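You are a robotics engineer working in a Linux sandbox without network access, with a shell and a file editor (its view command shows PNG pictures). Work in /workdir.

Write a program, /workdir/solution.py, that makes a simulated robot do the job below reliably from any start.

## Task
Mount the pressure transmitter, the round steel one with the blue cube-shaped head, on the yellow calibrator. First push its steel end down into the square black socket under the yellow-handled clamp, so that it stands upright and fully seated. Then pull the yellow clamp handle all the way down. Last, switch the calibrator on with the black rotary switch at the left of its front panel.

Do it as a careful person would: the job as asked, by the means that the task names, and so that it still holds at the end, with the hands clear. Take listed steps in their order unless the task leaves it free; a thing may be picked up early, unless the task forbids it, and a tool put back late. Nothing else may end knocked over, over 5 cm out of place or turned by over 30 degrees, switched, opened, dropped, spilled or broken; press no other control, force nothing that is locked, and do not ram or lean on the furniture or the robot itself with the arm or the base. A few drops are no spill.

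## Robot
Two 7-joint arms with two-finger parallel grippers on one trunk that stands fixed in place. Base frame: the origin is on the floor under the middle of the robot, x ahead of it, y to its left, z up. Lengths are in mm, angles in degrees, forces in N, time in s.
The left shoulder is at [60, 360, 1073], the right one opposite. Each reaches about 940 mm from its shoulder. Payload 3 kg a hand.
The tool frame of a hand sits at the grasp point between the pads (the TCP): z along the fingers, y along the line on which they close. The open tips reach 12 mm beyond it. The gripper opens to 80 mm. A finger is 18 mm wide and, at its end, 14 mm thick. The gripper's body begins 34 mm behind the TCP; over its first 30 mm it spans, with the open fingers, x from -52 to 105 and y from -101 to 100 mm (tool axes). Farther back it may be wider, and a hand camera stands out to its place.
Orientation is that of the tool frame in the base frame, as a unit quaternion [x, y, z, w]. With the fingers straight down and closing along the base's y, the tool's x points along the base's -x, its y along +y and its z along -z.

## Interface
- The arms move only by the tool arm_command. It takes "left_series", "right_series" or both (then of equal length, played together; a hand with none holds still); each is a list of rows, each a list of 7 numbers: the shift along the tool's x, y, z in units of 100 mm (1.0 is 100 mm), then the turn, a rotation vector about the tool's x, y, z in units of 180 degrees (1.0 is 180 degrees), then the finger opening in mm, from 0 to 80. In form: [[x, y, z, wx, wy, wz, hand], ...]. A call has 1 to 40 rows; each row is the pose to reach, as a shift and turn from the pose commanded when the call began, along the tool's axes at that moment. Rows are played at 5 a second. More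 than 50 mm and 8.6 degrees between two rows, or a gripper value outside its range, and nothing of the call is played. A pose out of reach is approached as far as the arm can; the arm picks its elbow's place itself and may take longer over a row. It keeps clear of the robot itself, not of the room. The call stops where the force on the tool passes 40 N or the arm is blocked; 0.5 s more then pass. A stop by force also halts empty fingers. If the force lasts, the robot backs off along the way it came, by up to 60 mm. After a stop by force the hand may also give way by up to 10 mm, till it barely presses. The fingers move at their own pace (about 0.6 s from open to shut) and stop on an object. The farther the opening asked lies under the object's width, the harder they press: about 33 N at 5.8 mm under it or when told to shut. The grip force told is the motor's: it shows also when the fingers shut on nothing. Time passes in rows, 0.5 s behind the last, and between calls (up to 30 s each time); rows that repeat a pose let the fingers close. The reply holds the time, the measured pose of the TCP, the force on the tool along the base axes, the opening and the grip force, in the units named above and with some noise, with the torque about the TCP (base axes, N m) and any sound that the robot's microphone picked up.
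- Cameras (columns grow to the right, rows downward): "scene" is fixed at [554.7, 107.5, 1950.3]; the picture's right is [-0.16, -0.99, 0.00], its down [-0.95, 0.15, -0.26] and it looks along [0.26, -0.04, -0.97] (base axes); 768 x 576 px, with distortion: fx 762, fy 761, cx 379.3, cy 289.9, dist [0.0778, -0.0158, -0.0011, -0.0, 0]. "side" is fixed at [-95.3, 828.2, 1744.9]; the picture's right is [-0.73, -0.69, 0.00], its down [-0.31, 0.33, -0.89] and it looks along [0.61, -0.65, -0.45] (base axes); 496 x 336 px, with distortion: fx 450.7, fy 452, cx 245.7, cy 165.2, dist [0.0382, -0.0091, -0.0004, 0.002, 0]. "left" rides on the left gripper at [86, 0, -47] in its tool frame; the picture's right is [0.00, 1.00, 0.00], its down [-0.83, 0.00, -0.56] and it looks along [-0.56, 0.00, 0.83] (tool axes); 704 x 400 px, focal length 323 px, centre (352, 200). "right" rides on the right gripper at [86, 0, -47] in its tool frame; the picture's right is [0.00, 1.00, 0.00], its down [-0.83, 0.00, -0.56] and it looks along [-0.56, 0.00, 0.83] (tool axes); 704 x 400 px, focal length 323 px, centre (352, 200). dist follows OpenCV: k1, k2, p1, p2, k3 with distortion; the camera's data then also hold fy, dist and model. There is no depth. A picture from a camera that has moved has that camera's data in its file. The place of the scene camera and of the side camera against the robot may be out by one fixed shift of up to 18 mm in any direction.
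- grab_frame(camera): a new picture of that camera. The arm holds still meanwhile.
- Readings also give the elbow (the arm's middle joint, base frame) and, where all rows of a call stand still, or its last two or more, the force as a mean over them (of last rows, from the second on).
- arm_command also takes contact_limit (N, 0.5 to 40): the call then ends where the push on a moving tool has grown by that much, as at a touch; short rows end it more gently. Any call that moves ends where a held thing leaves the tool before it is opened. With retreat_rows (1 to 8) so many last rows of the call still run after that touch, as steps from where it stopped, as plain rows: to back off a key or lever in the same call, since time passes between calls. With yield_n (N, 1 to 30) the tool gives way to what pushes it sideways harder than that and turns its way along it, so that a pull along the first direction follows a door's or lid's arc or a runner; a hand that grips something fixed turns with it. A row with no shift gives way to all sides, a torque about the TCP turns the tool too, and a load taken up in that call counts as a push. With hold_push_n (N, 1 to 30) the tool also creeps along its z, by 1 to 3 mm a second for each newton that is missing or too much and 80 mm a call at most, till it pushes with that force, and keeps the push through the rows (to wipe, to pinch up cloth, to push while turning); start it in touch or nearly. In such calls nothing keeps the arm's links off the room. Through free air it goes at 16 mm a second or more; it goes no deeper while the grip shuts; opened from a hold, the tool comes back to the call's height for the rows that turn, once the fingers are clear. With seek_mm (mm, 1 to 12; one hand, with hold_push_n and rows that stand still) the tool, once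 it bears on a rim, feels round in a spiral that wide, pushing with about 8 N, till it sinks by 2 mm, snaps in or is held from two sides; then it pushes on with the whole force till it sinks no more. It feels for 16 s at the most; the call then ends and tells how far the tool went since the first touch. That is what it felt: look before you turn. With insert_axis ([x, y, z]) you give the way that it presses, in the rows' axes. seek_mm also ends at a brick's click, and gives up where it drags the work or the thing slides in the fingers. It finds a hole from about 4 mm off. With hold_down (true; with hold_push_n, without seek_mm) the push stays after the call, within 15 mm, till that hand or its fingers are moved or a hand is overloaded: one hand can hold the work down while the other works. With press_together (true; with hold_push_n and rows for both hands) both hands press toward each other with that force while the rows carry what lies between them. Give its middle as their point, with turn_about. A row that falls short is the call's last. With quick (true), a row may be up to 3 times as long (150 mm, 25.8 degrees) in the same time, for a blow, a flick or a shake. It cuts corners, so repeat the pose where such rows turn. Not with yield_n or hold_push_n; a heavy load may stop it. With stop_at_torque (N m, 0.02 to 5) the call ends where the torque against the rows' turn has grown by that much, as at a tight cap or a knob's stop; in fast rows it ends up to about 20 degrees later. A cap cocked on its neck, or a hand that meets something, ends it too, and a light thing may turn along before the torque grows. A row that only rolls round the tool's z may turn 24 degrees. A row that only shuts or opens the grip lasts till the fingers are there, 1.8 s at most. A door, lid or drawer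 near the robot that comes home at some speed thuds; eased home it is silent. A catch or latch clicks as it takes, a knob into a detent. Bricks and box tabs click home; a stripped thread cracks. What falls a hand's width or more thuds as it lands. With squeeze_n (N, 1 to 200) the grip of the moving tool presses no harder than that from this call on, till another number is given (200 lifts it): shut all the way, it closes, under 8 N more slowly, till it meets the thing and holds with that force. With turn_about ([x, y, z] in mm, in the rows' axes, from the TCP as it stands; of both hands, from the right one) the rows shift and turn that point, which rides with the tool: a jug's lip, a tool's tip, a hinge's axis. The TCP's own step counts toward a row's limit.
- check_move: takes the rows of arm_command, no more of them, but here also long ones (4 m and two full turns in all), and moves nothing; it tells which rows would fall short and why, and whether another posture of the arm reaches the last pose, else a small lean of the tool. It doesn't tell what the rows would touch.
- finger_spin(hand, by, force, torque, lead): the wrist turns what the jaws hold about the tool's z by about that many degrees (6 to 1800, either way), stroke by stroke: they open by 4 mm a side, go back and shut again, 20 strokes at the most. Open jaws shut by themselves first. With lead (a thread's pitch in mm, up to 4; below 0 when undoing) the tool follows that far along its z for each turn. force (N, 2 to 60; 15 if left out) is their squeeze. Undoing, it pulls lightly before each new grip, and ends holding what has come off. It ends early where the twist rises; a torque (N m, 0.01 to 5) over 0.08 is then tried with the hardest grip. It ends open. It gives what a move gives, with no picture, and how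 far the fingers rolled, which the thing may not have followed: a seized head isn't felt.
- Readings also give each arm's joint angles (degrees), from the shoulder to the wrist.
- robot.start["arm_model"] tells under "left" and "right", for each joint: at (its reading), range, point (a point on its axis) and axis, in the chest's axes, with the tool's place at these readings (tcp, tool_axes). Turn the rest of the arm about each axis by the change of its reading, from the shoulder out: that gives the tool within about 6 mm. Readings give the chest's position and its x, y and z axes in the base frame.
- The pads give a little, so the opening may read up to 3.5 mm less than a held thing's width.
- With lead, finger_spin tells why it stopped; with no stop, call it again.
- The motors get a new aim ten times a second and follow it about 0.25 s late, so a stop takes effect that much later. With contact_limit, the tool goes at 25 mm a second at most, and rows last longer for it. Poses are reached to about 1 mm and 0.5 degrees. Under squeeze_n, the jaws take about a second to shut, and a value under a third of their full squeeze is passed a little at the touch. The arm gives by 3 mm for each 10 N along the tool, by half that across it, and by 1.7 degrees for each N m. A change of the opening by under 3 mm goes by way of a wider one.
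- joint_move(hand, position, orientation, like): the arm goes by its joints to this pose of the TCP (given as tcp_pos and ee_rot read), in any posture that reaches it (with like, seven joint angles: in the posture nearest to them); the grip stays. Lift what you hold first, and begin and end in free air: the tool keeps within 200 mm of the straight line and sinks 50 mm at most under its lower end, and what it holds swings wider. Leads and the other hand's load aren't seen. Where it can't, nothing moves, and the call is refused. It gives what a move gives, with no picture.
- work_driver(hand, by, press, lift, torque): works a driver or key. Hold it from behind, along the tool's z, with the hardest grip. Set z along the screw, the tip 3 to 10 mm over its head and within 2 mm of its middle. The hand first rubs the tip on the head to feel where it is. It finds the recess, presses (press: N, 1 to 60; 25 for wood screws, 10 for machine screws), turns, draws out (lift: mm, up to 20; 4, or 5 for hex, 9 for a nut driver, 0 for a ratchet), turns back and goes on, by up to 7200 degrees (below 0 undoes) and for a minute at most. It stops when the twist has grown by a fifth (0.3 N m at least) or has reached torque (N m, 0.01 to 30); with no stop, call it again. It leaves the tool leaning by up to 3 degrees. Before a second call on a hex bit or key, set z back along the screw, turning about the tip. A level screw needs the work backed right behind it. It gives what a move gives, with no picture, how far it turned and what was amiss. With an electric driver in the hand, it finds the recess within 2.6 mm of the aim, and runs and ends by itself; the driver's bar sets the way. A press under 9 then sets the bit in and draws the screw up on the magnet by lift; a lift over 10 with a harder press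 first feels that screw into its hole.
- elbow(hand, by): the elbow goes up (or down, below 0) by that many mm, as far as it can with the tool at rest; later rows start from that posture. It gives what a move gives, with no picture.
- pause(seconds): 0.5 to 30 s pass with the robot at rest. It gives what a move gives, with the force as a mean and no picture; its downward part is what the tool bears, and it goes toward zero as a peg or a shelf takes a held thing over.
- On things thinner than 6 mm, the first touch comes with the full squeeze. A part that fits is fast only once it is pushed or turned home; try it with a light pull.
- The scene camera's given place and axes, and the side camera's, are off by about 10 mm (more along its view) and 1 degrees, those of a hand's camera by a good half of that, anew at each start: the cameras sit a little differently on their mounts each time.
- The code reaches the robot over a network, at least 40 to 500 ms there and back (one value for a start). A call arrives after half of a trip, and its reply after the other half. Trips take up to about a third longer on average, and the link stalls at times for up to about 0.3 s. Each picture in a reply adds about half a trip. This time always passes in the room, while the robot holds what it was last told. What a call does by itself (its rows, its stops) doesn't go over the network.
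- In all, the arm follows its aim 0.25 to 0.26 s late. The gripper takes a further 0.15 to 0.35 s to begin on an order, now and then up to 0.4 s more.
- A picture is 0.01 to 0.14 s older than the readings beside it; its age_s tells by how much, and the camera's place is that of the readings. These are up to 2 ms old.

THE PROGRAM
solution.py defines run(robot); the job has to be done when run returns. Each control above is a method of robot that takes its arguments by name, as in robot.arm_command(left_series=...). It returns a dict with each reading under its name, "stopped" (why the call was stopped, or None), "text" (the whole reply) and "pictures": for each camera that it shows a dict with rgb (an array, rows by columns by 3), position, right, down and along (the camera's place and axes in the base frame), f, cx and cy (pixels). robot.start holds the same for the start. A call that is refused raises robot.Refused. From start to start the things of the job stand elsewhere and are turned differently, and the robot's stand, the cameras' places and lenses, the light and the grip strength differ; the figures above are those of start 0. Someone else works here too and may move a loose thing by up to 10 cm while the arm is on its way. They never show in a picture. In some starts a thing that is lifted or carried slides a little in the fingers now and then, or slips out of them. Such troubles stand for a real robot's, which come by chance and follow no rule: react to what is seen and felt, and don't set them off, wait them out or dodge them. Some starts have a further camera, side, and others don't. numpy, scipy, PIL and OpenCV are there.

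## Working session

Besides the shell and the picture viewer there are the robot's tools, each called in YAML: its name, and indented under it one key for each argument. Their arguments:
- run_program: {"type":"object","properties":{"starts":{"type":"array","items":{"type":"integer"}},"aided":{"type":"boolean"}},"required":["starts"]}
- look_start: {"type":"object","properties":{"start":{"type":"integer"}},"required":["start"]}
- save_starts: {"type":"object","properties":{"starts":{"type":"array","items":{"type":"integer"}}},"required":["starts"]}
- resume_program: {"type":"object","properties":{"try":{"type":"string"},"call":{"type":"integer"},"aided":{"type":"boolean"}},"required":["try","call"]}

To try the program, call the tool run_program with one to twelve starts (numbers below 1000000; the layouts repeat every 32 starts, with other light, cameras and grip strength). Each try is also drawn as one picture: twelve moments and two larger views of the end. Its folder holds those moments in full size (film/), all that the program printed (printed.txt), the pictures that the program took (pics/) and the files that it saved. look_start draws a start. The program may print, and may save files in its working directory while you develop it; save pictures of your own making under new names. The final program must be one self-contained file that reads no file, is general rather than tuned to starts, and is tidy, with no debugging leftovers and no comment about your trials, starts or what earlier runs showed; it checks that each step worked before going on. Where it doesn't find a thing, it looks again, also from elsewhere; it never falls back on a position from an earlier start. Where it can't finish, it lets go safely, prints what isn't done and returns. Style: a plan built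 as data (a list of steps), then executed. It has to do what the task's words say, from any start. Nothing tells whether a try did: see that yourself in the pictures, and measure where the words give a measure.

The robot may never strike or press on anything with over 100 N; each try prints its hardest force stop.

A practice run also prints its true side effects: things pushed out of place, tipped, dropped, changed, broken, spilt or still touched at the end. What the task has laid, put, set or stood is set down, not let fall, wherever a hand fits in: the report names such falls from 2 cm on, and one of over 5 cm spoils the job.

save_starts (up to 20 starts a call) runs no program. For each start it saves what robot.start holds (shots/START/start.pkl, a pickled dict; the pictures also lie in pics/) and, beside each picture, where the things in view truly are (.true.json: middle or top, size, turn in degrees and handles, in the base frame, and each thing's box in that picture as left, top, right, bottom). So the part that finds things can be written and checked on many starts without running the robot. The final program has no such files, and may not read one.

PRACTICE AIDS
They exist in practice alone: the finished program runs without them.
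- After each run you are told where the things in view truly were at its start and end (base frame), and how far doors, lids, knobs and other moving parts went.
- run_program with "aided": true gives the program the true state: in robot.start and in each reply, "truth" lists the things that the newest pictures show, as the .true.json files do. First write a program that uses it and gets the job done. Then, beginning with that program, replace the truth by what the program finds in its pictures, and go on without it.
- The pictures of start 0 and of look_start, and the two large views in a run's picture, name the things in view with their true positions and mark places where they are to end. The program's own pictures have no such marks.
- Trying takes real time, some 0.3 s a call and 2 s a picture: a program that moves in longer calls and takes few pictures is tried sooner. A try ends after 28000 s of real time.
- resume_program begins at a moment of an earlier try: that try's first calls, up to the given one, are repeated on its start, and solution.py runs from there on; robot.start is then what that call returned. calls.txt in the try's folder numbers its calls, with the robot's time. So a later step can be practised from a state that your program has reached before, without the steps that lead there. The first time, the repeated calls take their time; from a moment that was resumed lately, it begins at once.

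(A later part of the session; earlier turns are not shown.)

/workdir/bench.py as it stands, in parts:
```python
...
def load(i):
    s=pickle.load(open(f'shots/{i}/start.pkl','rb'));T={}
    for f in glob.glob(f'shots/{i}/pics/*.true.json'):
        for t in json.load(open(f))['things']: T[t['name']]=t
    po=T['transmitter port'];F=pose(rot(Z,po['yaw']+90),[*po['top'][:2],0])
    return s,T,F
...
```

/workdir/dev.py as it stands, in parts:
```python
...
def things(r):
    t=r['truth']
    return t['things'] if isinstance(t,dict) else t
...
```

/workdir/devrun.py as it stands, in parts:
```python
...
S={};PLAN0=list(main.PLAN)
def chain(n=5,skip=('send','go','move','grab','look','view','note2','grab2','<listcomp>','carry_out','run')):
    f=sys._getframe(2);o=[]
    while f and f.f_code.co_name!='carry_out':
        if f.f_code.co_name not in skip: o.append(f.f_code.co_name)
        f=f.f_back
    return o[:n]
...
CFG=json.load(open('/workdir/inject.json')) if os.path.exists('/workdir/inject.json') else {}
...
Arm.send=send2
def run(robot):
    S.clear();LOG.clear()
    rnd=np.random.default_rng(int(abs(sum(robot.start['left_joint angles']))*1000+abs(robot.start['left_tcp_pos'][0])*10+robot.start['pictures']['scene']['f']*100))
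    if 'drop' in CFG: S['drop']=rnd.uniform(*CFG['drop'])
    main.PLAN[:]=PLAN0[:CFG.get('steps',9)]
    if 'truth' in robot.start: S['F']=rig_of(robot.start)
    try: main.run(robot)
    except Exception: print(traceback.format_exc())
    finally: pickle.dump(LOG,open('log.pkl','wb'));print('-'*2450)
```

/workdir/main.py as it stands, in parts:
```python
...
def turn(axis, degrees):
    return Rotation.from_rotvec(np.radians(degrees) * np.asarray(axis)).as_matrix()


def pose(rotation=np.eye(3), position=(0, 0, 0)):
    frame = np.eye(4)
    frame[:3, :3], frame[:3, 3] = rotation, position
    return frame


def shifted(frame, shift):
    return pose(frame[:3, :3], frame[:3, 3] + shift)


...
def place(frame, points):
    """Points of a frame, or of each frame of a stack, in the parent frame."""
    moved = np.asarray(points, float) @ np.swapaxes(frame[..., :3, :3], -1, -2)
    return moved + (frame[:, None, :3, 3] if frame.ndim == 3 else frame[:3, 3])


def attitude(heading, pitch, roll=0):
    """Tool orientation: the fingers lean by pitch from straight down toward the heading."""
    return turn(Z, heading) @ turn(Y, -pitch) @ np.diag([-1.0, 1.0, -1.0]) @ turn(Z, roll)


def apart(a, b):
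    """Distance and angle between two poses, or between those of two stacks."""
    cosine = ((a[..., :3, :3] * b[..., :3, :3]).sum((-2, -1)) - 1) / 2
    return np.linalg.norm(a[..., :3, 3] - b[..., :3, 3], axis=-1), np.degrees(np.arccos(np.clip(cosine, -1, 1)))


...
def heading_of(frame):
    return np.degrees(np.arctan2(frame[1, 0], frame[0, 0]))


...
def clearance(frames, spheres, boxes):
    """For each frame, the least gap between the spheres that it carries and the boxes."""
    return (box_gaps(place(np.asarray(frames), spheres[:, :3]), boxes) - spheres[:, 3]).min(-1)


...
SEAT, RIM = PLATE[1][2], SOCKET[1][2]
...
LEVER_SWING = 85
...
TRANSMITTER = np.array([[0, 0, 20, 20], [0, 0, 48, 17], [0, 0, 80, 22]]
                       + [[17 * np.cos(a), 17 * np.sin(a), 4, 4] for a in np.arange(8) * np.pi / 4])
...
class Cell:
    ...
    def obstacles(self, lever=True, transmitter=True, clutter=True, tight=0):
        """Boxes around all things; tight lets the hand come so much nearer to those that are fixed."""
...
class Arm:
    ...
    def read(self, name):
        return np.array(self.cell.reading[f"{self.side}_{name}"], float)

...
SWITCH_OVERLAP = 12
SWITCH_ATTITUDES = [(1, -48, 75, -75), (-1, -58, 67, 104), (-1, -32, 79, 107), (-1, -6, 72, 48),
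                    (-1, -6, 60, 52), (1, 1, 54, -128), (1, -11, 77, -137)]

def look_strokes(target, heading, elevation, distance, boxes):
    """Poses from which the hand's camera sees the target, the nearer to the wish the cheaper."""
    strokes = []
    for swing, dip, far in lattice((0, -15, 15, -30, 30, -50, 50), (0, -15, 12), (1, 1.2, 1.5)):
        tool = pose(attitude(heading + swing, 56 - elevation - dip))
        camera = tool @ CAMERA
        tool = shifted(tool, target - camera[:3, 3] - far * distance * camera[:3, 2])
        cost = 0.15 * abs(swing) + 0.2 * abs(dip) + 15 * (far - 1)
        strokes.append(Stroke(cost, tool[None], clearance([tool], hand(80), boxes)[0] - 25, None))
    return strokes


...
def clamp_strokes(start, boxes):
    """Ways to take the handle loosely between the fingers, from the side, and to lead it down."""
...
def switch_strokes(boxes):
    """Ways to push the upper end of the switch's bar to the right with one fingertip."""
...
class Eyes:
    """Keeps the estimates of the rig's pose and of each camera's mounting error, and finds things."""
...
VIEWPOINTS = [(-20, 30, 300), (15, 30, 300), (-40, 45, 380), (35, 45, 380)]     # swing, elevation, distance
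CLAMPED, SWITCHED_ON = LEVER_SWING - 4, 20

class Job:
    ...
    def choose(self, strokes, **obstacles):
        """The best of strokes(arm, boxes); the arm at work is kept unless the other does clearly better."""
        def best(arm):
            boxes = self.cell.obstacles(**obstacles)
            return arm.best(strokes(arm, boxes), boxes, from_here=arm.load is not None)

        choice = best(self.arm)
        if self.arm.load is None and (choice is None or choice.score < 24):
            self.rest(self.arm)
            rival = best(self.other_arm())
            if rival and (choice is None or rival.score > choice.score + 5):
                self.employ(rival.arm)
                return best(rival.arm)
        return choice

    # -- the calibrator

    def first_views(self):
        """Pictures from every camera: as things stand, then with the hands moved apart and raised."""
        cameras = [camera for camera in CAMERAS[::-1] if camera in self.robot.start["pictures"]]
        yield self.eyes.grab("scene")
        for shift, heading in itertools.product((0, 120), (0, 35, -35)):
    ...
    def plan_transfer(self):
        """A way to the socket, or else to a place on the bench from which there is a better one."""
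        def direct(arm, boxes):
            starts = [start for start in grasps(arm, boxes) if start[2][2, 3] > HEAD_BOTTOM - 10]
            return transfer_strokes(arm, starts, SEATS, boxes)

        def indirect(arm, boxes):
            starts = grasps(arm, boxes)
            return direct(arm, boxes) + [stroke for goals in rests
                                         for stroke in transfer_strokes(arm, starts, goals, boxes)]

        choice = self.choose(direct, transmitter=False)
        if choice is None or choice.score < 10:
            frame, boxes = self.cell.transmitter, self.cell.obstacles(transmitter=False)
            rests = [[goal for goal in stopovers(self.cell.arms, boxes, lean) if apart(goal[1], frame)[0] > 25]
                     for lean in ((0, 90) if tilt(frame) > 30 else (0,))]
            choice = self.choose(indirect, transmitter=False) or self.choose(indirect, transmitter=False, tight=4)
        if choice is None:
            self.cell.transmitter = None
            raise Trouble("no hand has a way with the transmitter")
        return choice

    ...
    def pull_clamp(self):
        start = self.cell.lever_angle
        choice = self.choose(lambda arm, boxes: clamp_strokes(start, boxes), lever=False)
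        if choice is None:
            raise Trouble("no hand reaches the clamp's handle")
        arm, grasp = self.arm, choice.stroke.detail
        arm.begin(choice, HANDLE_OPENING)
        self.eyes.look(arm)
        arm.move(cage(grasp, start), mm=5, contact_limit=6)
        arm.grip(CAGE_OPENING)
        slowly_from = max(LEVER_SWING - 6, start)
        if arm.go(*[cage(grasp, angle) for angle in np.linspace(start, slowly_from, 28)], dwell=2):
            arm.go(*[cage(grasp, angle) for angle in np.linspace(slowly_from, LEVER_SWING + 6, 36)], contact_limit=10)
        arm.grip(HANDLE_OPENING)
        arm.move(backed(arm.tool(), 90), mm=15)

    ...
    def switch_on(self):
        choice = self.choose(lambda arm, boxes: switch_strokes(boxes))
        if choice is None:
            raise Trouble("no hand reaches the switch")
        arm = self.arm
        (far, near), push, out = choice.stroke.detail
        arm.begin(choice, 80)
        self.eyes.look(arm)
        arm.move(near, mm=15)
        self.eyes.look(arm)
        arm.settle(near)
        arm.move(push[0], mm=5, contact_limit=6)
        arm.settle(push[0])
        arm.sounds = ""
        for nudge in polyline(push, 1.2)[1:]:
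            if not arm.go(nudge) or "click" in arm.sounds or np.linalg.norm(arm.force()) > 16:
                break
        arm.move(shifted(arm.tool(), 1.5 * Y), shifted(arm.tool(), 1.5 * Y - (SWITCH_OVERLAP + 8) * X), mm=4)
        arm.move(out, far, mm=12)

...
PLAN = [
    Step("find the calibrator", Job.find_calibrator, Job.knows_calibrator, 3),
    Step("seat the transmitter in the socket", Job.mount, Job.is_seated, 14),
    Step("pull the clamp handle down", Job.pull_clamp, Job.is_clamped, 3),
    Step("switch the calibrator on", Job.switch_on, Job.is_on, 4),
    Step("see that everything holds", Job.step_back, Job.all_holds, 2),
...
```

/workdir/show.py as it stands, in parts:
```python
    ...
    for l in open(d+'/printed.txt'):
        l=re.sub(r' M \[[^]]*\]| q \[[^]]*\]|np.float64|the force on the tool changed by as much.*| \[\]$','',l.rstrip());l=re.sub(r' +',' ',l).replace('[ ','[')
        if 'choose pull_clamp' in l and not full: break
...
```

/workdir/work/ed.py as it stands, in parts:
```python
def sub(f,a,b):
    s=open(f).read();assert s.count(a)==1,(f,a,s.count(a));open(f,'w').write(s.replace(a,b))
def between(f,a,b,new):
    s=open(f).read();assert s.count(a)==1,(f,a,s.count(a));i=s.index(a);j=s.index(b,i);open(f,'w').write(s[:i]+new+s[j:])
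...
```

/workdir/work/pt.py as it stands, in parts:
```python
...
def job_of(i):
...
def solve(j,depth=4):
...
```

```bash
cd /workdir && grep -h "send2<switch_on\|switch_on<" runs/019_*/printed.txt | grep -i "click\|stopped" | cut -c1-200; echo; grep -h "pull_clamp" runs/019_*/printed.txt | grep -i "click\|stopped" | sed 's/M \[[^]]*\]//; s/q \[[^]]*\]//' | cut -c1-200
```

```text
l send2<switch_on t 211.1 p [126.3 116.7  90.1] F [-0.9  2.8  5.5] M [-0.2, -0.01, -0.03] w 79.4 0.0 q [   1   29    1  111 -119   47   96] ['heard: click']
l send2<switch_on t 144.2 p [127.2 116.7  89.9] F [-1.3  3.2  5.6] M [-0.11, 0.06, -0.06] w 78.7 0.0 q [   2   29    1  111 -119   46   96] ['heard: click']
l send2<switch_on t 154.2 p [126.9 116.8  90.3] F [1.3 1.6 5.6] M [-0.17, -0.04, 0.01] w 79.3 0.0 q [ 38  63 -43  70 -58  30  66] ['heard: click']
l send2<switch_on t 174.9 p [127.4 116.8  89.4] F [0.2 2.9 3.5] M [-0.07, 0.06, -0.04] w 78.2 0.0 q [ 50  78 -66  74 -18  19  47] ['heard: click']
l send2<switch_on t 139.1 p [126.8 116.6  89.8] F [-1.2  5.   6.1] M [-0.1, 0.03, -0.05] w 79.5 0.0 q [   4   29   -1  111 -119   46   96] ['heard: click']
l send2<switch_on t 147.4 p [127.  116.6  90.8] F [0.1 1.9 3.8] M [-0.15, 0.02, 0.04] w 79.4 0.1 q [ -13   20    8  125 -132   47  103] ['heard: click']
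r send2<switch_on t 152.8 p [110.4  65.5 108.1] F [-3.3  5.5  4.1] M [0.4, 0.19, 0.06] w 79.3 0.0 q [ 19  37 -12  98 -97  51  59] ['heard: click']
l send2<switch_on t 155.4 p [126.7 116.4  90.4] F [0.9 2.5 4.8] M [-0.13, -0.02, -0.0] w 79.3 0.1 q [   4   34    2  103 -114   47   91] ['heard: click']
l send2<switch_on t 171.3 p [126.3 116.5  90. ] F [0.4 2.6 6.3] M [-0.17, 0.03, -0.01] w 78.6 0.0 q [  -9   24    9  119 -126   48   99] ['heard: click']
l send2<switch_on t 165.4 p [126.2 116.8  89.6] F [2.  3.5 5.9] M [-0.11, -0.07, 0.06] w 79.0 0.2 q [   3   29   -1  111 -118   46   96] ['heard: click']
r send2<switch_on t 152.5 p [110.8  65.9 108. ] F [-3.2  6.5  5.1] M [0.38, 0.15, 0.06] w 79.7 0.0 q [ 24  39 -12  95 -92  54  57] ['heard: click']
l send2<switch_on t 198.3 p [126.6 116.2  90.4] F [0.  2.2 4.7] M [-0.07, 0.03, 0.02] w 78.8 0.0 q [   5   78   35   37 -126   20   48] ['heard: click']

l send2<pull_clamp t 175.0 p [-104.8   -0.2  169.5] F [ 0.6 -0.9  2.5]  w 28.3 1.3  ['heard: click', "stopped in row 29 (left hand): the force on the tool changed by as much as was asked; the commande
l send2<pull_clamp t 104.5 p [-104.6   -0.4  169.6] F [ 0.7 -0.7  4. ]  w 28.3 1.3  ['heard: click', "stopped in row 29 (left hand): the force on the tool changed by as much as was asked; the commande
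l send2<pull_clamp t 117.8 p [-104.5   -0.2  169.9] F [ 0.3 -1.3  0.6]  w 28.0 0.9  ['heard: click', "stopped in row 29 (left hand): the force on the tool changed by as much as was asked; the commande
l send2<pull_clamp t 129.3 p [-105.1   -1.1  169.4] F [ 0.4 -1.6  2.5]  w 28.6 1.4  ['heard: click', "stopped in row 31 (left hand): the force on the tool changed by as much as was asked; the commande
l send2<pull_clamp t 101.9 p [-106.2   -0.5  170. ] F [ 0.1 -0.8  1.8]  w 28.4 1.1  ['heard: click', "stopped in row 29 (left hand): the force on the tool changed by as much as was asked; the commande
l send2<pull_clamp t 106.5 p [-105.3   -0.6  169.6] F [ 1.  -1.6  3. ]  w 28.4 1.4  ['heard: click', "stopped in row 29 (left hand): the force on the tool changed by as much as was asked; the commande
r send2<pull_clamp t 115.7 p [-105.2    0.2  169.9] F [ 0.9 -0.2  3.5]  w 28.4 1.5  ['heard: click', "stopped in row 28 (right hand): the force on the tool changed by as much as was asked; the command
l send2<pull_clamp t 114.1 p [-105.    -0.5  169.7] F [ 0.4 -1.8  1.8]  w 28.2 0.8  ['heard: click', "stopped in row 29 (left hand): the force on the tool changed by as much as was asked; the commande
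l send2<pull_clamp t 124.6 p [-105.    -0.5  169.6] F [ 0.6 -0.9  2.6]  w 28.9 1.1  ['heard: click', "stopped in row 29 (left hand): the force on the tool changed by as much as was asked; the commande
l send2<pull_clamp t 119.8 p [-105.1   -0.3  169.7] F [ 0.7 -0.6  1.9]  w 28.2 1.2  ['heard: click', "stopped in row 29 (left hand): the force on the tool changed by as much as was asked; the commande
r send2<pull_clamp t 110.2 p [-105.4    0.6  170. ] F [ 0.9 -0.1  2.5]  w 28.3 1.6  ['heard: click', "stopped in row 27 (right hand): the force on the tool changed by as much as was asked; the command
r send2<pull_clamp t 157.3 p [-105.2    2.   168.5] F [2.3 2.9 1.8]  w 29.0 1.7  ['heard: click', "stopped in row 30 (right hand): the force on the tool changed by as much as was asked; the commanded 
```

```bash
cd /workdir && cat work/ed.py && cat work/pt.py && cat work/data.py | head -40 && cat dev.py
```

```text
def sub(f,a,b):
    s=open(f).read();assert s.count(a)==1,(f,a,s.count(a));open(f,'w').write(s.replace(a,b))
def between(f,a,b,new):
    s=open(f).read();assert s.count(a)==1,(f,a,s.count(a));i=s.index(a);j=s.index(b,i);open(f,'w').write(s[:i]+new+s[j:])
A,B,C,D,E=[f'/workdir/src/{n}.py' for n in('a_geometry','b_motion','c_sight','d_eyes','e_job')]
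from data import *
import time,types,json,copy
from bench import load
import main
np.set_printoptions(suppress=True,precision=0,linewidth=200)
def tbox(t,Fi):
    c=place(Fi,t['centre']);R=Fi[:3,:3]@turn(Z,t['yaw']);h=np.abs(R)@np.array(t['size'])/2+4;return ((*(c-h)[:2],0),(*(c+h)[:2],max((c+h)[2],60)))
def job_of(i):
    s,T,F=load(i);F[2,3]=850;Fi=np.linalg.inv(F)
    j=Job(types.SimpleNamespace(start=s));c=j.cell;c.rig=F
    t=T['pressure transmitter'];c.transmitter=Fi@pose(turn(Z,t['yaw']-90),np.array(t['centre'])-48*Z)
    seen={}
    for f in glob.glob(f'shots/{i}/pics/*.true.json'):
        for t in json.load(open(f))['things']:
            if t['name'] in('data logger','meter register'): seen[tuple(t['centre'])]=t
    c.clutter=[tbox(t,Fi) for t in seen.values()]
    for a in c.arms: s[a.side+'_joint angles']=[-15,-35,0,105,0,105,0]
    j.arm=min(c.arms,key=lambda arm: np.linalg.norm(arm.chain.shoulder - c.rig[:3, 3]))
    j.rest=lambda a:None
    j.employ=lambda a:setattr(j,'arm',a)
    return j
def hp(T): return np.array([np.degrees(np.arctan2(-T[0,1],T[1,1])),np.degrees(np.arcsin(-T[2,0]))])
def solve(j,depth=4):
    out=[];c=j.cell
    for _ in range(depth):
        t0=time.time()
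        try: ch=j.plan_transfer()
        except Trouble: out.append(f'NO WAY {time.time()-t0:.0f}s');return out,False
        d=ch.stroke.detail;seat=d.goal[2,3]==SEAT
        out.append(f"{ch.arm.side[0]} sc {ch.score:.0f} gap {ch.stroke.gap:.0f} cost {ch.stroke.cost:.0f} grip p{np.degrees(np.arccos(-d.grip[2,2])):.0f} h{d.grip[2,3]:.0f} -> "+('SEAT' if seat else f'{place(d.goal,CENTRE)} t{tilt(d.goal):.0f}')+f' {time.time()-t0:.0f}s')
        if seat: return out,True
        c.transmitter=d.goal
    return out,False
if __name__=='__main__':
  for i in map(int,sys.argv[1:]):
    j=job_of(i);p=j.cell.transmitter[:2,3];out,ok=solve(j);print(i,p,' | '.join(out),'' if ok else 'FAIL',flush=True)
import sys;sys.path.insert(0,'/workdir')
import glob,pickle,re,cv2
from dev import *
from grid import grid
def logs(pat='01[0-9]',start='*'):
    for d in sorted(glob.glob(f'/workdir/runs/{pat}_start{start}/log.pkl')):
        L=pickle.load(open(d,'rb'));n=int(re.search(r'start(\d+)',d)[1])
        F=next((rig_of(e[3]) for e in L if 'truth' in e[3] and 'transmitter port' in named(e[3])),None)
        yield d.split('/')[-2],n,L,F
class Fake:
    def __init__(s,start): s.start=start
START0=pickle.load(open('/workdir/shots/0/start.pkl','rb'));CELL0=Cell(Fake(START0))
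def bulks(r):
    CELL0.reading=r;return [a.present_bulk() for a in CELL0.arms]
def vw(e):
    tag,side,prev,r=e[:4];w=prev.get(side+'_gripper_width');v=View(side,r['pictures'][side],None if w is None else float(w),arms=[] if w is not None else bulks(prev));v.rgb=r['pictures'][side]['rgb'];v.tag=tag;return v
def draw(v,items,s=2,flip=True):
    im=cv2.resize(v.rgb[...,::-1],None,fx=s,fy=s,interpolation=cv2.INTER_CUBIC)
    off=np.arange(-4,4.1,.5)
    for m in items:
        if not len(m.pixels): continue
        miss,tr=nearest_edges(v.edges(m,off),off)
        for p,n,mi,t,b in zip(m.pixels,m.normals,miss,tr,m.blur):
            c=(0,0,255) if t<.3 else (0,255,0) if abs(mi)<1.5*b else (255,0,255)
            q=((p+.5)*s-.5)*16;cv2.circle(im,tuple(q.astype(int)),22,c,-1,cv2.LINE_AA,4)
            if t>=.3: cv2.line(im,tuple(q.astype(int)),tuple((q+n*mi*s*16).astype(int)),c,1,cv2.LINE_AA,4)
    return cv2.rotate(im,cv2.ROTATE_180) if flip and v.fingers else im
def steps(L):
    """Replay the log: yields k, entry, view, eyes."""
    c=Cell(Fake(START0));e=Eyes(c)
    for k,en in enumerate(L):
        v=vw(en);c.lever_angle=en[4]['lever'];c.transmitter=None
        if c.rig is None: e.find_rig(v)
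        elif en[0]!='check_load': e.register(v)
        yield k,en,v,e
def true_of(e,en):
    t=named(en[3]).get('pressure transmitter')
    return t and (place(np.linalg.inv(e.cell.rig),t['centre']),t['tilt'],(t['yaw']-90-heading_of(e.cell.rig)+180)%360-180)
import sys,pickle;sys.path.insert(0,'/workdir')
import build
from main import *
np.set_printoptions(suppress=True,precision=1,linewidth=200)
def things(r):
    t=r['truth']
    return t['things'] if isinstance(t,dict) else t
def named(r): return {x['name']:x for x in things(r)}
def rig_of(r):
    po=named(r)['transmitter port'];return pose(turn(Z,po['yaw']+90),[*po['top'][:2],850])
def item_of(r,rig):
    t=named(r).get('pressure transmitter')
    return t and np.linalg.inv(rig)@pose(turn(Z,t['yaw']-90),np.array(t['centre'])-48*Z)
def say(a,tag=''):
    r=a.cell.reading;extra=[l for l in r['text'].split('\n') if not l.startswith(('left_','right_','chest','time'))and 'joints allow' not in l]
    print(tag,'t',r['time'],'p',a.tool()[:3,3],'F',a.force(),'M',(a.read('ft_torque')@a.cell.rig[:3,:3]).round(2).tolist(),'w',a.width(),a.read('finger_force'),'q',a.read('joint angles').round().astype(int),extra)
LOG=[]
def snap(a,tag=''):
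    r=a.cell.robot.grab_frame(camera=a.side);LOG.append((tag,a.side,a.cell.reading,r));p=r['pictures'][a.side]
    a.offset=(pose(np.array([p['right'],p['down'],p['along']]).T,p['position'])@np.linalg.inv(CAMERA))[:3,3]-a.reported()[:3,3]
    t=named(r).get('pressure transmitter')
    if t: print('   truth',place(np.linalg.inv(a.cell.rig),t['centre']),t['yaw'],t['tilt'],'tool',a.tool()[:3,3])
    return r
```

```bash
cd /workdir && cat > work/st.py <<'EOF'
from pt import *
rows=set()
for i in range(32):
    s,T,F=load(i);F[2,3]=850
    o=place(np.linalg.inv(F),np.zeros(3));rows.add((round(heading_of(F)),round(o[0]),round(o[1])))
for r in sorted(rows): print(r,end=' ')
EOF
OMP_NUM_THREADS=1 python work/st.py
```

```text
(0, -800, 70) (0, -750, 120) (0, -750, 220) (0, -700, 170) (0, -700, 370) (0, -700, 420) (45, -750, 370) (45, -700, 270) (45, -700, 320) (45, -700, 371) (45, -700, 420) (45, -700, 570) (90, -700, 370) 
```

```bash
cd /workdir && cat > work/st2.py <<'EOF'
from pt import *
h=int(sys.argv[1])
G={0:[(x,y) for x in(-650,-700,-750,-800,-850) for y in range(-130,571,100)],45:[(x,y) for x in(-650,-700,-750,-800) for y in range(170,771,100)],90:[(x,y) for x in(-650,-700,-750) for y in range(170,771,100)],-45:[(x,y) for x in(-700,-750) for y in range(-230,171,100)]}[h]
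for x,y in G:
    j=job_of(0);c=j.cell;R=turn(Z,h);c.rig=pose(R,-R@[x,y,0]+850*Z);c.clutter=[((-165,195,0),(-120,290,100)),((-165,345,0),(-113,450,100))];c.transmitter=pose(position=SEAT*Z)
    o=[]
    j.arm=min(c.arms,key=lambda arm: np.linalg.norm(arm.chain.shoulder - c.rig[:3, 3]))
    a=j.choose(lambda arm,b:clamp_strokes(0,b),lever=False);c.lever_angle=85
    b=j.choose(lambda arm,b:switch_strokes(b));c.lever_angle=0
    c.transmitter=pose(turn(Z,20),(-100,60,0));out,ok=solve(j)
    print(h,x,y,*[k and f'{k.arm.side[0]}{k.score:.0f}' for k in(a,b)],ok and len(out),end=' | ',flush=True)
EOF
(OMP_NUM_THREADS=1 python work/st2.py 0 > work/o1.txt 2>&1 &  OMP_NUM_THREADS=1 python work/st2.py 45 > work/o2.txt 2>&1; OMP_NUM_THREADS=1 python work/st2.py 90 >> work/o2.txt 2>&1; wait); cat work/o1.txt; echo; cat work/o2.txt
```

```text
0 -650 -130 l41 l28 1 | 0 -650 -30 l41 l28 1 | 0 -650 70 r42 l30 1 | 0 -650 170 r42 l33 1 | 0 -650 270 r42 l33 1 | 0 -650 370 r42 r23 1 | 0 -650 470 r42 r25 1 | 0 -650 570 r41 r27 1 | 0 -700 -130 l41 l27 1 | 0 -700 -30 l41 l28 1 | 0 -700 70 r42 l31 1 | 0 -700 170 r42 l33 1 | 0 -700 270 r42 None 1 | 0 -700 370 r42 r22 1 | 0 -700 470 r42 r24 1 | 0 -700 570 r41 r27 1 | 0 -750 -130 l41 l26 1 | 0 -750 -30 l41 l27 1 | 0 -750 70 r42 l32 1 | 0 -750 170 r42 l26 1 | 0 -750 270 r42 None 1 | 0 -750 370 r42 r19 1 | 0 -750 470 r41 r22 1 | 0 -750 570 r41 r26 1 | 0 -800 -130 l41 l22 1 | 0 -800 -30 l41 l24 1 | 0 -800 70 r41 l17 1 | 0 -800 170 r42 r10 1 | 0 -800 270 r41 r17 1 | 0 -800 370 r41 None 1 | 0 -800 470 r41 r19 1 | 0 -800 570 r41 r22 1 | 0 -850 -130 l39 None 1 | 0 -850 -30 l35 None 1 | 0 -850 70 r39 None 1 | 0 -850 170 r39 None 1 | 0 -850 270 r40 None 1 | 0 -850 370 r40 r16 1 | 0 -850 470 r39 r16 1 | 0 -850 570 r39 r13 1 | 
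45 -650 170 l41 l24 1 | 45 -650 270 l41 l27 1 | 45 -650 370 l41 l33 1 | 45 -650 470 l41 l33 1 | 45 -650 570 l39 l33 1 | 45 -650 670 None None False | 45 -650 770 None None False | 45 -700 170 l41 l24 1 | 45 -700 270 l41 l28 1 | 45 -700 370 l41 l33 1 | 45 -700 470 l41 l33 1 | 45 -700 570 l39 l33 1 | 45 -700 670 None None False | 45 -700 770 None None False | 45 -750 170 l41 l27 1 | 45 -750 270 l41 l31 1 | 45 -750 370 l41 l33 1 | 45 -750 470 l41 l33 1 | 45 -750 570 None l33 1 | 45 -750 670 None None False | 45 -750 770 None None False | 45 -800 170 l41 l28 1 | 45 -800 270 l41 l33 1 | 45 -800 370 l41 l33 1 | 45 -800 470 l41 l33 1 | 45 -800 570 None None False | 45 -800 670 None None False | 45 -800 770 None None False | 90 -650 170 l42 None 1 | 90 -650 270 l42 None False | 90 -650 370 l42 None 1 | 90 -650 470 l41 l25 1 | 90 -650 570 l41 l29 1 | 90 -650 670 l41 l33 1 | 90 -650 770 l41 l33 1 | 90 -700 170 l42 l19 False | 90 -700 270 l42 None False | 90 -700 370 l42 l20 1 | 90 -700 470 l41 l26 1 | 90 -700 570 l41 l29 1 | 90 -700 670 l41 l33 1 | 90 -700 770 l41 l33 1 | 90 -750 170 l42 l24 False | 90 -750 270 l42 l22 3 | 90 -750 370 l42 l26 1 | 90 -750 470 l41 l25 1 | 90 -750 570 l41 l29 1 | 90 -750 670 l41 l33 1 | 90 -750 770 l41 l33 1 | 
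```

```bash
cd /workdir && cat sw_search.py | head -50; cat > work/st3.py <<'EOF'
from pt import *
for h,x,y in[(0,-700,270),(0,-750,270),(0,-800,370),(0,-850,70),(0,-850,270),(90,-650,270),(90,-650,370),(90,-700,270),(0,-700,320),(0,-700,220),(0,-750,320)]:
    j=job_of(0);c=j.cell;R=turn(Z,h);c.rig=pose(R,-R@[x,y,0]+850*Z);c.clutter=[((-165,195,0),(-120,290,100)),((-165,345,0),(-113,450,100))];c.transmitter=pose(position=SEAT*Z)
    j.arm=min(c.arms,key=lambda arm: np.linalg.norm(arm.chain.shoulder - c.rig[:3, 3]))
    c.lever_angle=85
    o=[j.choose(lambda arm,b:switch_strokes(b),tight=t) for t in(0,4)]
    print(h,x,y,*[k and f'{k.arm.side[0]}{k.score:.0f}/{k.stroke.cost}' for k in o],flush=True)
print([(s.cost,round(float(s.gap),1)) for s in switch_strokes(c.obstacles())])
EOF
OMP_NUM_THREADS=1 python work/st3.py
```

```text
from core import *
from scipy.optimize import minimize
env={**FIXED,**SHUT}
def evalu(a,w,side,depth=127,full=False):
    R=attitude(*a)
    if w==0: tipc=np.array([[x,y,12] for x in(-9,9) for y in(-14,14)],float);fa=np.vstack([finger(0,1),finger(0,-1)]);S=np.vstack([HAND,fa[fa[:,2]<-9]])
    else:
        tipc=np.array([[x,side*y,12] for x in(-9,9) for y in(w/2,w/2+14)],float);me=finger(w,side);S=np.vstack([HAND,me[me[:,2]<-9],finger(w,-side)])
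    # tip volume inside the bar's slab, seen along u
    g=np.stack(np.meshgrid(np.linspace(-9,9,19),np.linspace(tipc[:,1].min(),tipc[:,1].max(),15),np.linspace(-9,12,22)),-1).reshape(-1,3)@R.T
    du=depth-g[:,0].max();g=g[g[:,0]+du>=117]
    T=[]
    for phi in(-35,35):
        b=np.array([0,-np.sin(np.radians(phi)),np.cos(np.radians(phi))]);n=np.array([0,np.cos(np.radians(phi)),np.sin(np.radians(phi))])
        if phi==-35: k=np.argmin(g@np.array([0,.82,.57]));ref=g[k];p=np.array([0,75+13,45+4])-ref
        else: p=np.array([0,75,45])+7*b+2*n-ref
        p[0]=du;T.append(pose(R,p))
    c=clear(np.array(T),S,env)
    return c if full else -c[0]
if __name__=='__main__':
  rng=np.random.default_rng(0)
  for w,side in ((0,0),(40,1),(40,-1),(80,1),(80,-1)):
    A=np.c_[rng.uniform(-80,15,1500),rng.uniform(15,92,1500),rng.uniform(-180,180,1500)]
    v=np.array([evalu(a,w,side) for a in A]);out=[]
    for a in A[np.argsort(v)[:14]]:
        r=minimize(evalu,a,args=(w,side),method='Nelder-Mead',options=dict(xatol=.5,fatol=.05,initial_simplex=a+np.r_[np.zeros((1,3)),5*np.eye(3)],maxfev=120))
        if not any(np.abs(r.x-o[1]).max()<8 for o in out): out.append((r.fun,r.x))
    print('w',w,side)
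    for f,x in sorted(out,key=lambda o:o[0])[:6]: print('   ',round(-f,1),x.round(),evalu(x,w,side,full=True)[1])
0 -700 270 None r22/0.5
0 -750 270 None None
0 -800 370 None None
0 -850 70 None None
0 -850 270 None None
90 -650 270 None None
90 -650 370 None l20/2.5
90 -700 270 None l26/0.0
0 -700 320 r19/1.0 r24/1.0
0 -700 220 l33/1.5 l36/1.5
0 -750 320 None r19/0.5
[(0.0, 5.5), (1.0, 6.8), (2.0, 3.1), (0.5, 2.3), (1.5, -0.0), (2.5, -5.4), (1.0, 6.4), (2.0, 0.2), (3.0, -5.2), (1.5, 12.7), (2.5, 12.7), (3.5, 12.7), (2.0, 7.6), (3.0, 7.6), (4.0, 7.6), (2.5, 2.6), (3.5, 0.4), (4.5, -0.2), (3.0, -7.7), (4.0, -10.8), (5.0, -13.1)]
```

```bash
cd /workdir && cat > work/st4.py <<'EOF'
from pt import *
import pickle
j=job_of(0);c=j.cell;c.clutter=[((-165,195,0),(-120,290,100)),((-165,345,0),(-113,450,100))];c.transmitter=pose(position=SEAT*Z);c.lever_angle=85;c.logger=None
boxes=c.obstacles()
rng=np.random.default_rng(int(sys.argv[1]));good=[]
def gap(a):
    main.SWITCH_ATTITUDES[:]=[a]
    return max(s.gap for s in switch_strokes(boxes))
t0=time.time()
while time.time()-t0<400:
    a=(int(rng.choice([1,-1])),int(rng.uniform(-70,40)),int(rng.uniform(35,92)),int(rng.uniform(-180,180)))
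    g=gap(a)
    if g>-3:
        for _ in range(25):
            b=(a[0],*(np.array(a[1:])+rng.normal(0,3,3)).round().astype(int).tolist());h=gap(b)
            if h>g: a,g=b,h
            if g>6: good.append((a,float(g)))
            if g>9: break
pickle.dump(sorted(set(good)),open(f'work/att{sys.argv[1]}.pkl','wb'));print(len(set(good)))
EOF
(OMP_NUM_THREADS=1 python work/st4.py 1 &  OMP_NUM_THREADS=1 python work/st4.py 2; wait)
```

```text
711
666
```

```bash
cd /workdir && cat > work/st5.py <<'EOF'
from pt import *
import pickle
A=sorted(pickle.load(open('work/att1.pkl','rb'))+pickle.load(open('work/att2.pkl','rb')),key=lambda a:-a[1])
keep=[]
for a,g in A:
    if all(a[0]!=b[0] or apart(pose(attitude(*a[1:])),pose(attitude(*b[1:])))[1]>9 for b,_ in keep): keep.append((a,g))
old=list(main.SWITCH_ATTITUDES);keep=[(a,0) for a in old]+keep
print(len(keep))
j=job_of(0);c=j.cell;c.clutter=[((-165,195,0),(-120,290,100)),((-165,345,0),(-113,450,100))];c.transmitter=pose(position=SEAT*Z);c.lever_angle=85;boxes=c.obstacles()
S=[]
for a,g in keep:
    main.SWITCH_ATTITUDES[:]=[a];S.append(switch_strokes(boxes))
stands=[(0,-800,70),(0,-750,120),(0,-750,220),(0,-700,170),(0,-700,370),(0,-700,420),(45,-750,370),(45,-700,270),(45,-700,320),(45,-700,420),(45,-700,570),(90,-700,370),(0,-700,270),(0,-750,270),(0,-800,370),(0,-850,70),(0,-850,270),(90,-650,270),(90,-650,370),(90,-700,270),(0,-700,320),(0,-750,320)]
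part=int(sys.argv[1]);out={}
for h,x,y in stands[part::2]:
    R=turn(Z,h);c.rig=pose(R,-R@[x,y,0]+850*Z)
    out[h,x,y]=[max([getattr(arm.best(s,boxes),'score',0) for arm in c.arms]) for s in S]
pickle.dump((keep,out,[max(k.gap for k in s) for s in S]),open(f'work/cov{part}.pkl','wb'))
EOF
(OMP_NUM_THREADS=1 python work/st5.py 0 &  OMP_NUM_THREADS=1 python work/st5.py 1; wait); python - <<'EOF'
import pickle,numpy as np
k,o,g=pickle.load(open('/workdir/work/cov0.pkl','rb'));o.update(pickle.load(open('/workdir/work/cov1.pkl','rb'))[1])
st=sorted(o);M=np.array([o[s] for s in st]).T
print(st)
def row(i): print(f'{str(k[i][0]):22s} {g[i]:5.1f}',' '.join(f'{v:2.0f}' if v else ' .' for v in M[i]))
for i in range(7): row(i)
best=M[:7].max(0);print()
for _ in range(6):
    gain=(np.minimum(np.maximum(M,best),24)-np.minimum(best,24)).sum(1);i=gain.argmax();row(i);best=np.maximum(best,M[i])
print('fresh');best=np.zeros(len(st))
for _ in range(7):
    gain=(np.minimum(np.maximum(M,best),28)-np.minimum(best,28)).sum(1);i=gain.argmax();row(i);best=np.maximum(best,M[i])
EOF
```

```text
24
24
[(0, -850, 70), (0, -850, 270), (0, -800, 70), (0, -800, 370), (0, -750, 120), (0, -750, 220), (0, -750, 270), (0, -750, 320), (0, -700, 170), (0, -700, 270), (0, -700, 320), (0, -700, 370), (0, -700, 420), (45, -750, 370), (45, -700, 270), (45, -700, 320), (45, -700, 420), (45, -700, 570), (90, -700, 270), (90, -700, 370), (90, -650, 270), (90, -650, 370)]
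(1, -48, 75, -75)        6.8  .  .  .  . 17  .  .  . 24  . 19 21 22  .  .  .  .  .  . 19  .  .
(-1, -58, 67, 104)       2.3  .  .  .  .  .  .  .  .  .  .  .  .  .  .  .  .  .  .  .  .  .  .
(-1, -32, 79, 107)       6.4  .  .  .  .  . 18  .  .  .  . 18 18 19  .  .  . 23 27  .  .  .  .
(-1, -6, 72, 48)        12.7  .  . 18  . 34  .  .  . 34  .  .  .  . 35 30 34 35 34  .  .  .  .
(-1, -6, 60, 52)         7.6  .  .  .  . 26  .  .  . 29  . 20 24 24 30 29 30 30 29  . 22  .  .
(1, 1, 54, -128)         2.6  .  .  .  .  .  .  .  .  .  .  .  .  .  .  .  .  .  .  .  .  .  .
(1, -11, 77, -137)      -7.7  .  .  .  .  .  .  .  .  .  .  .  .  .  .  .  .  .  .  .  .  .  .

(-1, -32, 26, -58)       8.0  .  .  . 26 28 28 28 27 28 29 29 29 28 27 28 28 24  . 23 28 15 22
(-1, -4, 78, 54)         7.9  .  . 20  . 29  .  .  . 29 16  .  .  . 30 27 30 30 29  .  .  .  .
(1, 1, 50, -129)         6.3  .  .  .  . 24  .  .  . 28  . 21 24 26 28 28 28 28 21 23 26  . 21
(1, -48, 75, -75)        6.8  .  .  .  . 17  .  .  . 24  . 19 21 22  .  .  .  .  .  . 19  .  .
(1, -48, 75, -75)        6.8  .  .  .  . 17  .  .  . 24  . 19 21 22  .  .  .  .  .  . 19  .  .
(1, -48, 75, -75)        6.8  .  .  .  . 17  .  .  . 24  . 19 21 22  .  .  .  .  .  . 19  .  .
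fresh
(-1, -32, 26, -58)       8.0  .  .  . 26 28 28 28 27 28 29 29 29 28 27 28 28 24  . 23 28 15 22
(-1, -4, 78, 54)         7.9  .  . 20  . 29  .  .  . 29 16  .  .  . 30 27 30 30 29  .  .  .  .
(1, 1, 50, -129)         6.3  .  .  .  . 24  .  .  . 28  . 21 24 26 28 28 28 28 21 23 26  . 21
(-1, -3, 62, 51)        11.0  .  . 17  . 32  .  .  . 33  . 23 27 31 33 33 33 33 33  . 26  .  .
(1, -48, 75, -75)        6.8  .  .  .  . 17  .  .  . 24  . 19 21 22  .  .  .  .  .  . 19  .  .
(1, -48, 75, -75)        6.8  .  .  .  . 17  .  .  . 24  . 19 21 22  .  .  .  .  .  . 19  .  .
(1, -48, 75, -75)        6.8  .  .  .  . 17  .  .  . 24  . 19 21 22  .  .  .  .  .  . 19  .  .
```

```bash
cd /workdir && cat > work/st.py <<'EOF'
from pt import *
rows={}
for i in range(32):
    s,T,F=load(i);F[2,3]=850
    o=place(np.linalg.inv(F),np.zeros(3));rows.setdefault((round(heading_of(F)),round(o[0],-1),round(o[1],-1)),[]).append(i)
for r in sorted(rows): print([int(v) for v in r],rows[r])
EOF
OMP_NUM_THREADS=1 python work/st.py; grep "choose switch_on" runs/01[459]*/printed.txt | sed 's/np.float64//; s/printed.txt//' | awk '{print $1,$4,$5,$6,$7}' | grep -v "12.7"
PYTHONPATH=work python - <<'EOF'
from ed import *
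between(B,"SWITCH_ATTITUDES = [","\n\n\ndef look_strokes",'''# Attitudes in which the hand fits in front of the panel: which finger pushes, heading, pitch, roll
SWITCH_ATTITUDES = [(-1, -6, 72, 48), (-1, -3, 62, 51), (-1, -32, 26, -58), (1, -48, 75, -75), (-1, -32, 79, 107),
                    (1, 1, 50, -129)]''')
sub(E,"CLAMPED, SWITCHED_ON = LEVER_SWING - 4, 20","CLAMPED, SWITCHED_ON = LEVER_SWING - 4, 15")
sub(E,'''        return choice

    # -- the calibrator
''','''        return choice

    def choose_closely(self, strokes, **obstacles):
        """Like choose, but if need be the hand may pass nearer to the fixed things."""
        return self.choose(strokes, **obstacles) or self.choose(strokes, tight=4, **obstacles)

    # -- the calibrator
''')
sub(E,"choice = self.choose(indirect, transmitter=False) or self.choose(indirect, transmitter=False, tight=4)","choice = self.choose_closely(indirect, transmitter=False)")
sub(E,"choice = self.choose(lambda arm, boxes: clamp_strokes","choice = self.choose_closely(lambda arm, boxes: clamp_strokes")
sub(E,"choice = self.choose(lambda arm, boxes: switch_strokes","choice = self.choose_closely(lambda arm, boxes: switch_strokes")
D='/workdir/devrun.py'
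sub(D,"def run(robot):\n",'''ATT0=list(main.SWITCH_ATTITUDES)
find_rig=Eyes.find_rig
def find_rig2(e,v):
    if S.get('blind',0)>0: S['blind']-=1;print('BLIND',v.camera);return False
    ok=find_rig(e,v);print('find_rig',v.camera,ok);return ok
Eyes.find_rig=find_rig2
survey=Job.survey
def survey2(j):
    survey(j)
    if 'move' in S:
        rnd=S.pop('move');boxes=j.cell.obstacles(transmitter=False)[1:];real=j.cell.transmitter
        for _ in range(200):
            d=rnd.uniform(*CFG['move']);f=shifted(real@pose(turn(Z,rnd.uniform(-40,40))),turn(Z,rnd.uniform(0,360))@X*d)
            if f[0,3]>-170 and clearance([f],TRANSMITTER,boxes)[0]>20: j.cell.transmitter=f;print('INJECTED MOVE',real[:3,3],'believed',f[:3,3]);break
Job.survey=survey2
def run(robot):
''')
sub(D,"    main.PLAN[:]=","""    k=CFG['n']=CFG.get('n',-1)+1
    cnt='/workdir/count.txt';k=int(open(cnt).read()) if os.path.exists(cnt) else 0
    if os.path.exists('/workdir/inject.json'): open(cnt,'w').write(str(k+1))
    if 'att' in CFG: main.SWITCH_ATTITUDES[:]=[ATT0[CFG['att']]];print('ATT',main.SWITCH_ATTITUDES)
    if 'blind' in CFG: S['blind']=int(rnd.choice(CFG['blind']))
    if 'move' in CFG: S['move']=rnd
    main.PLAN[:]=""")
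sub(D,"""    k=CFG['n']=CFG.get('n',-1)+1
    cnt='/workdir/count.txt';k=int(open(cnt).read()) if os.path.exists(cnt) else 0
    if os.path.exists('/workdir/inject.json'): open(cnt,'w').write(str(k+1))
""","")
sub(D,"'run')):","'run','survey2','choose_closely')):")
EOF
echo '{"att":2,"blind":[1,2,3,4,6,9],"move":[12,100]}' > inject.json; python -c "import devrun"
```

```text
[0, -800, 70] [5, 25]
[0, -750, 120] [29]
[0, -750, 220] [27]
[0, -700, 170] [8, 11, 13, 31]
[0, -700, 370] [12, 24]
[0, -700, 420] [20]
[45, -750, 370] [9]
[45, -700, 270] [19]
[45, -700, 320] [22]
[45, -700, 370] [2, 4, 10, 14, 15, 18, 23, 26, 30]
[45, -700, 420] [3, 7, 21]
[45, -700, 570] [0, 1, 6, 16, 17]
[90, -700, 370] [28]
runs/014_start102/: ('left', (28.1), 7.6, 2.0)
runs/014_start103/: ('left', (30.7), 10.9, 1.5)
runs/015_start108/: ('right', (24.5), 6.8, 1.0)
runs/015_start115/: ('left', (28.1), 9.0, 3.0)
runs/019_start148/: ('right', (29.1), 6.8, 1.0)
runs/019_start152/: ('right', (27.8), 6.8, 1.0)
```

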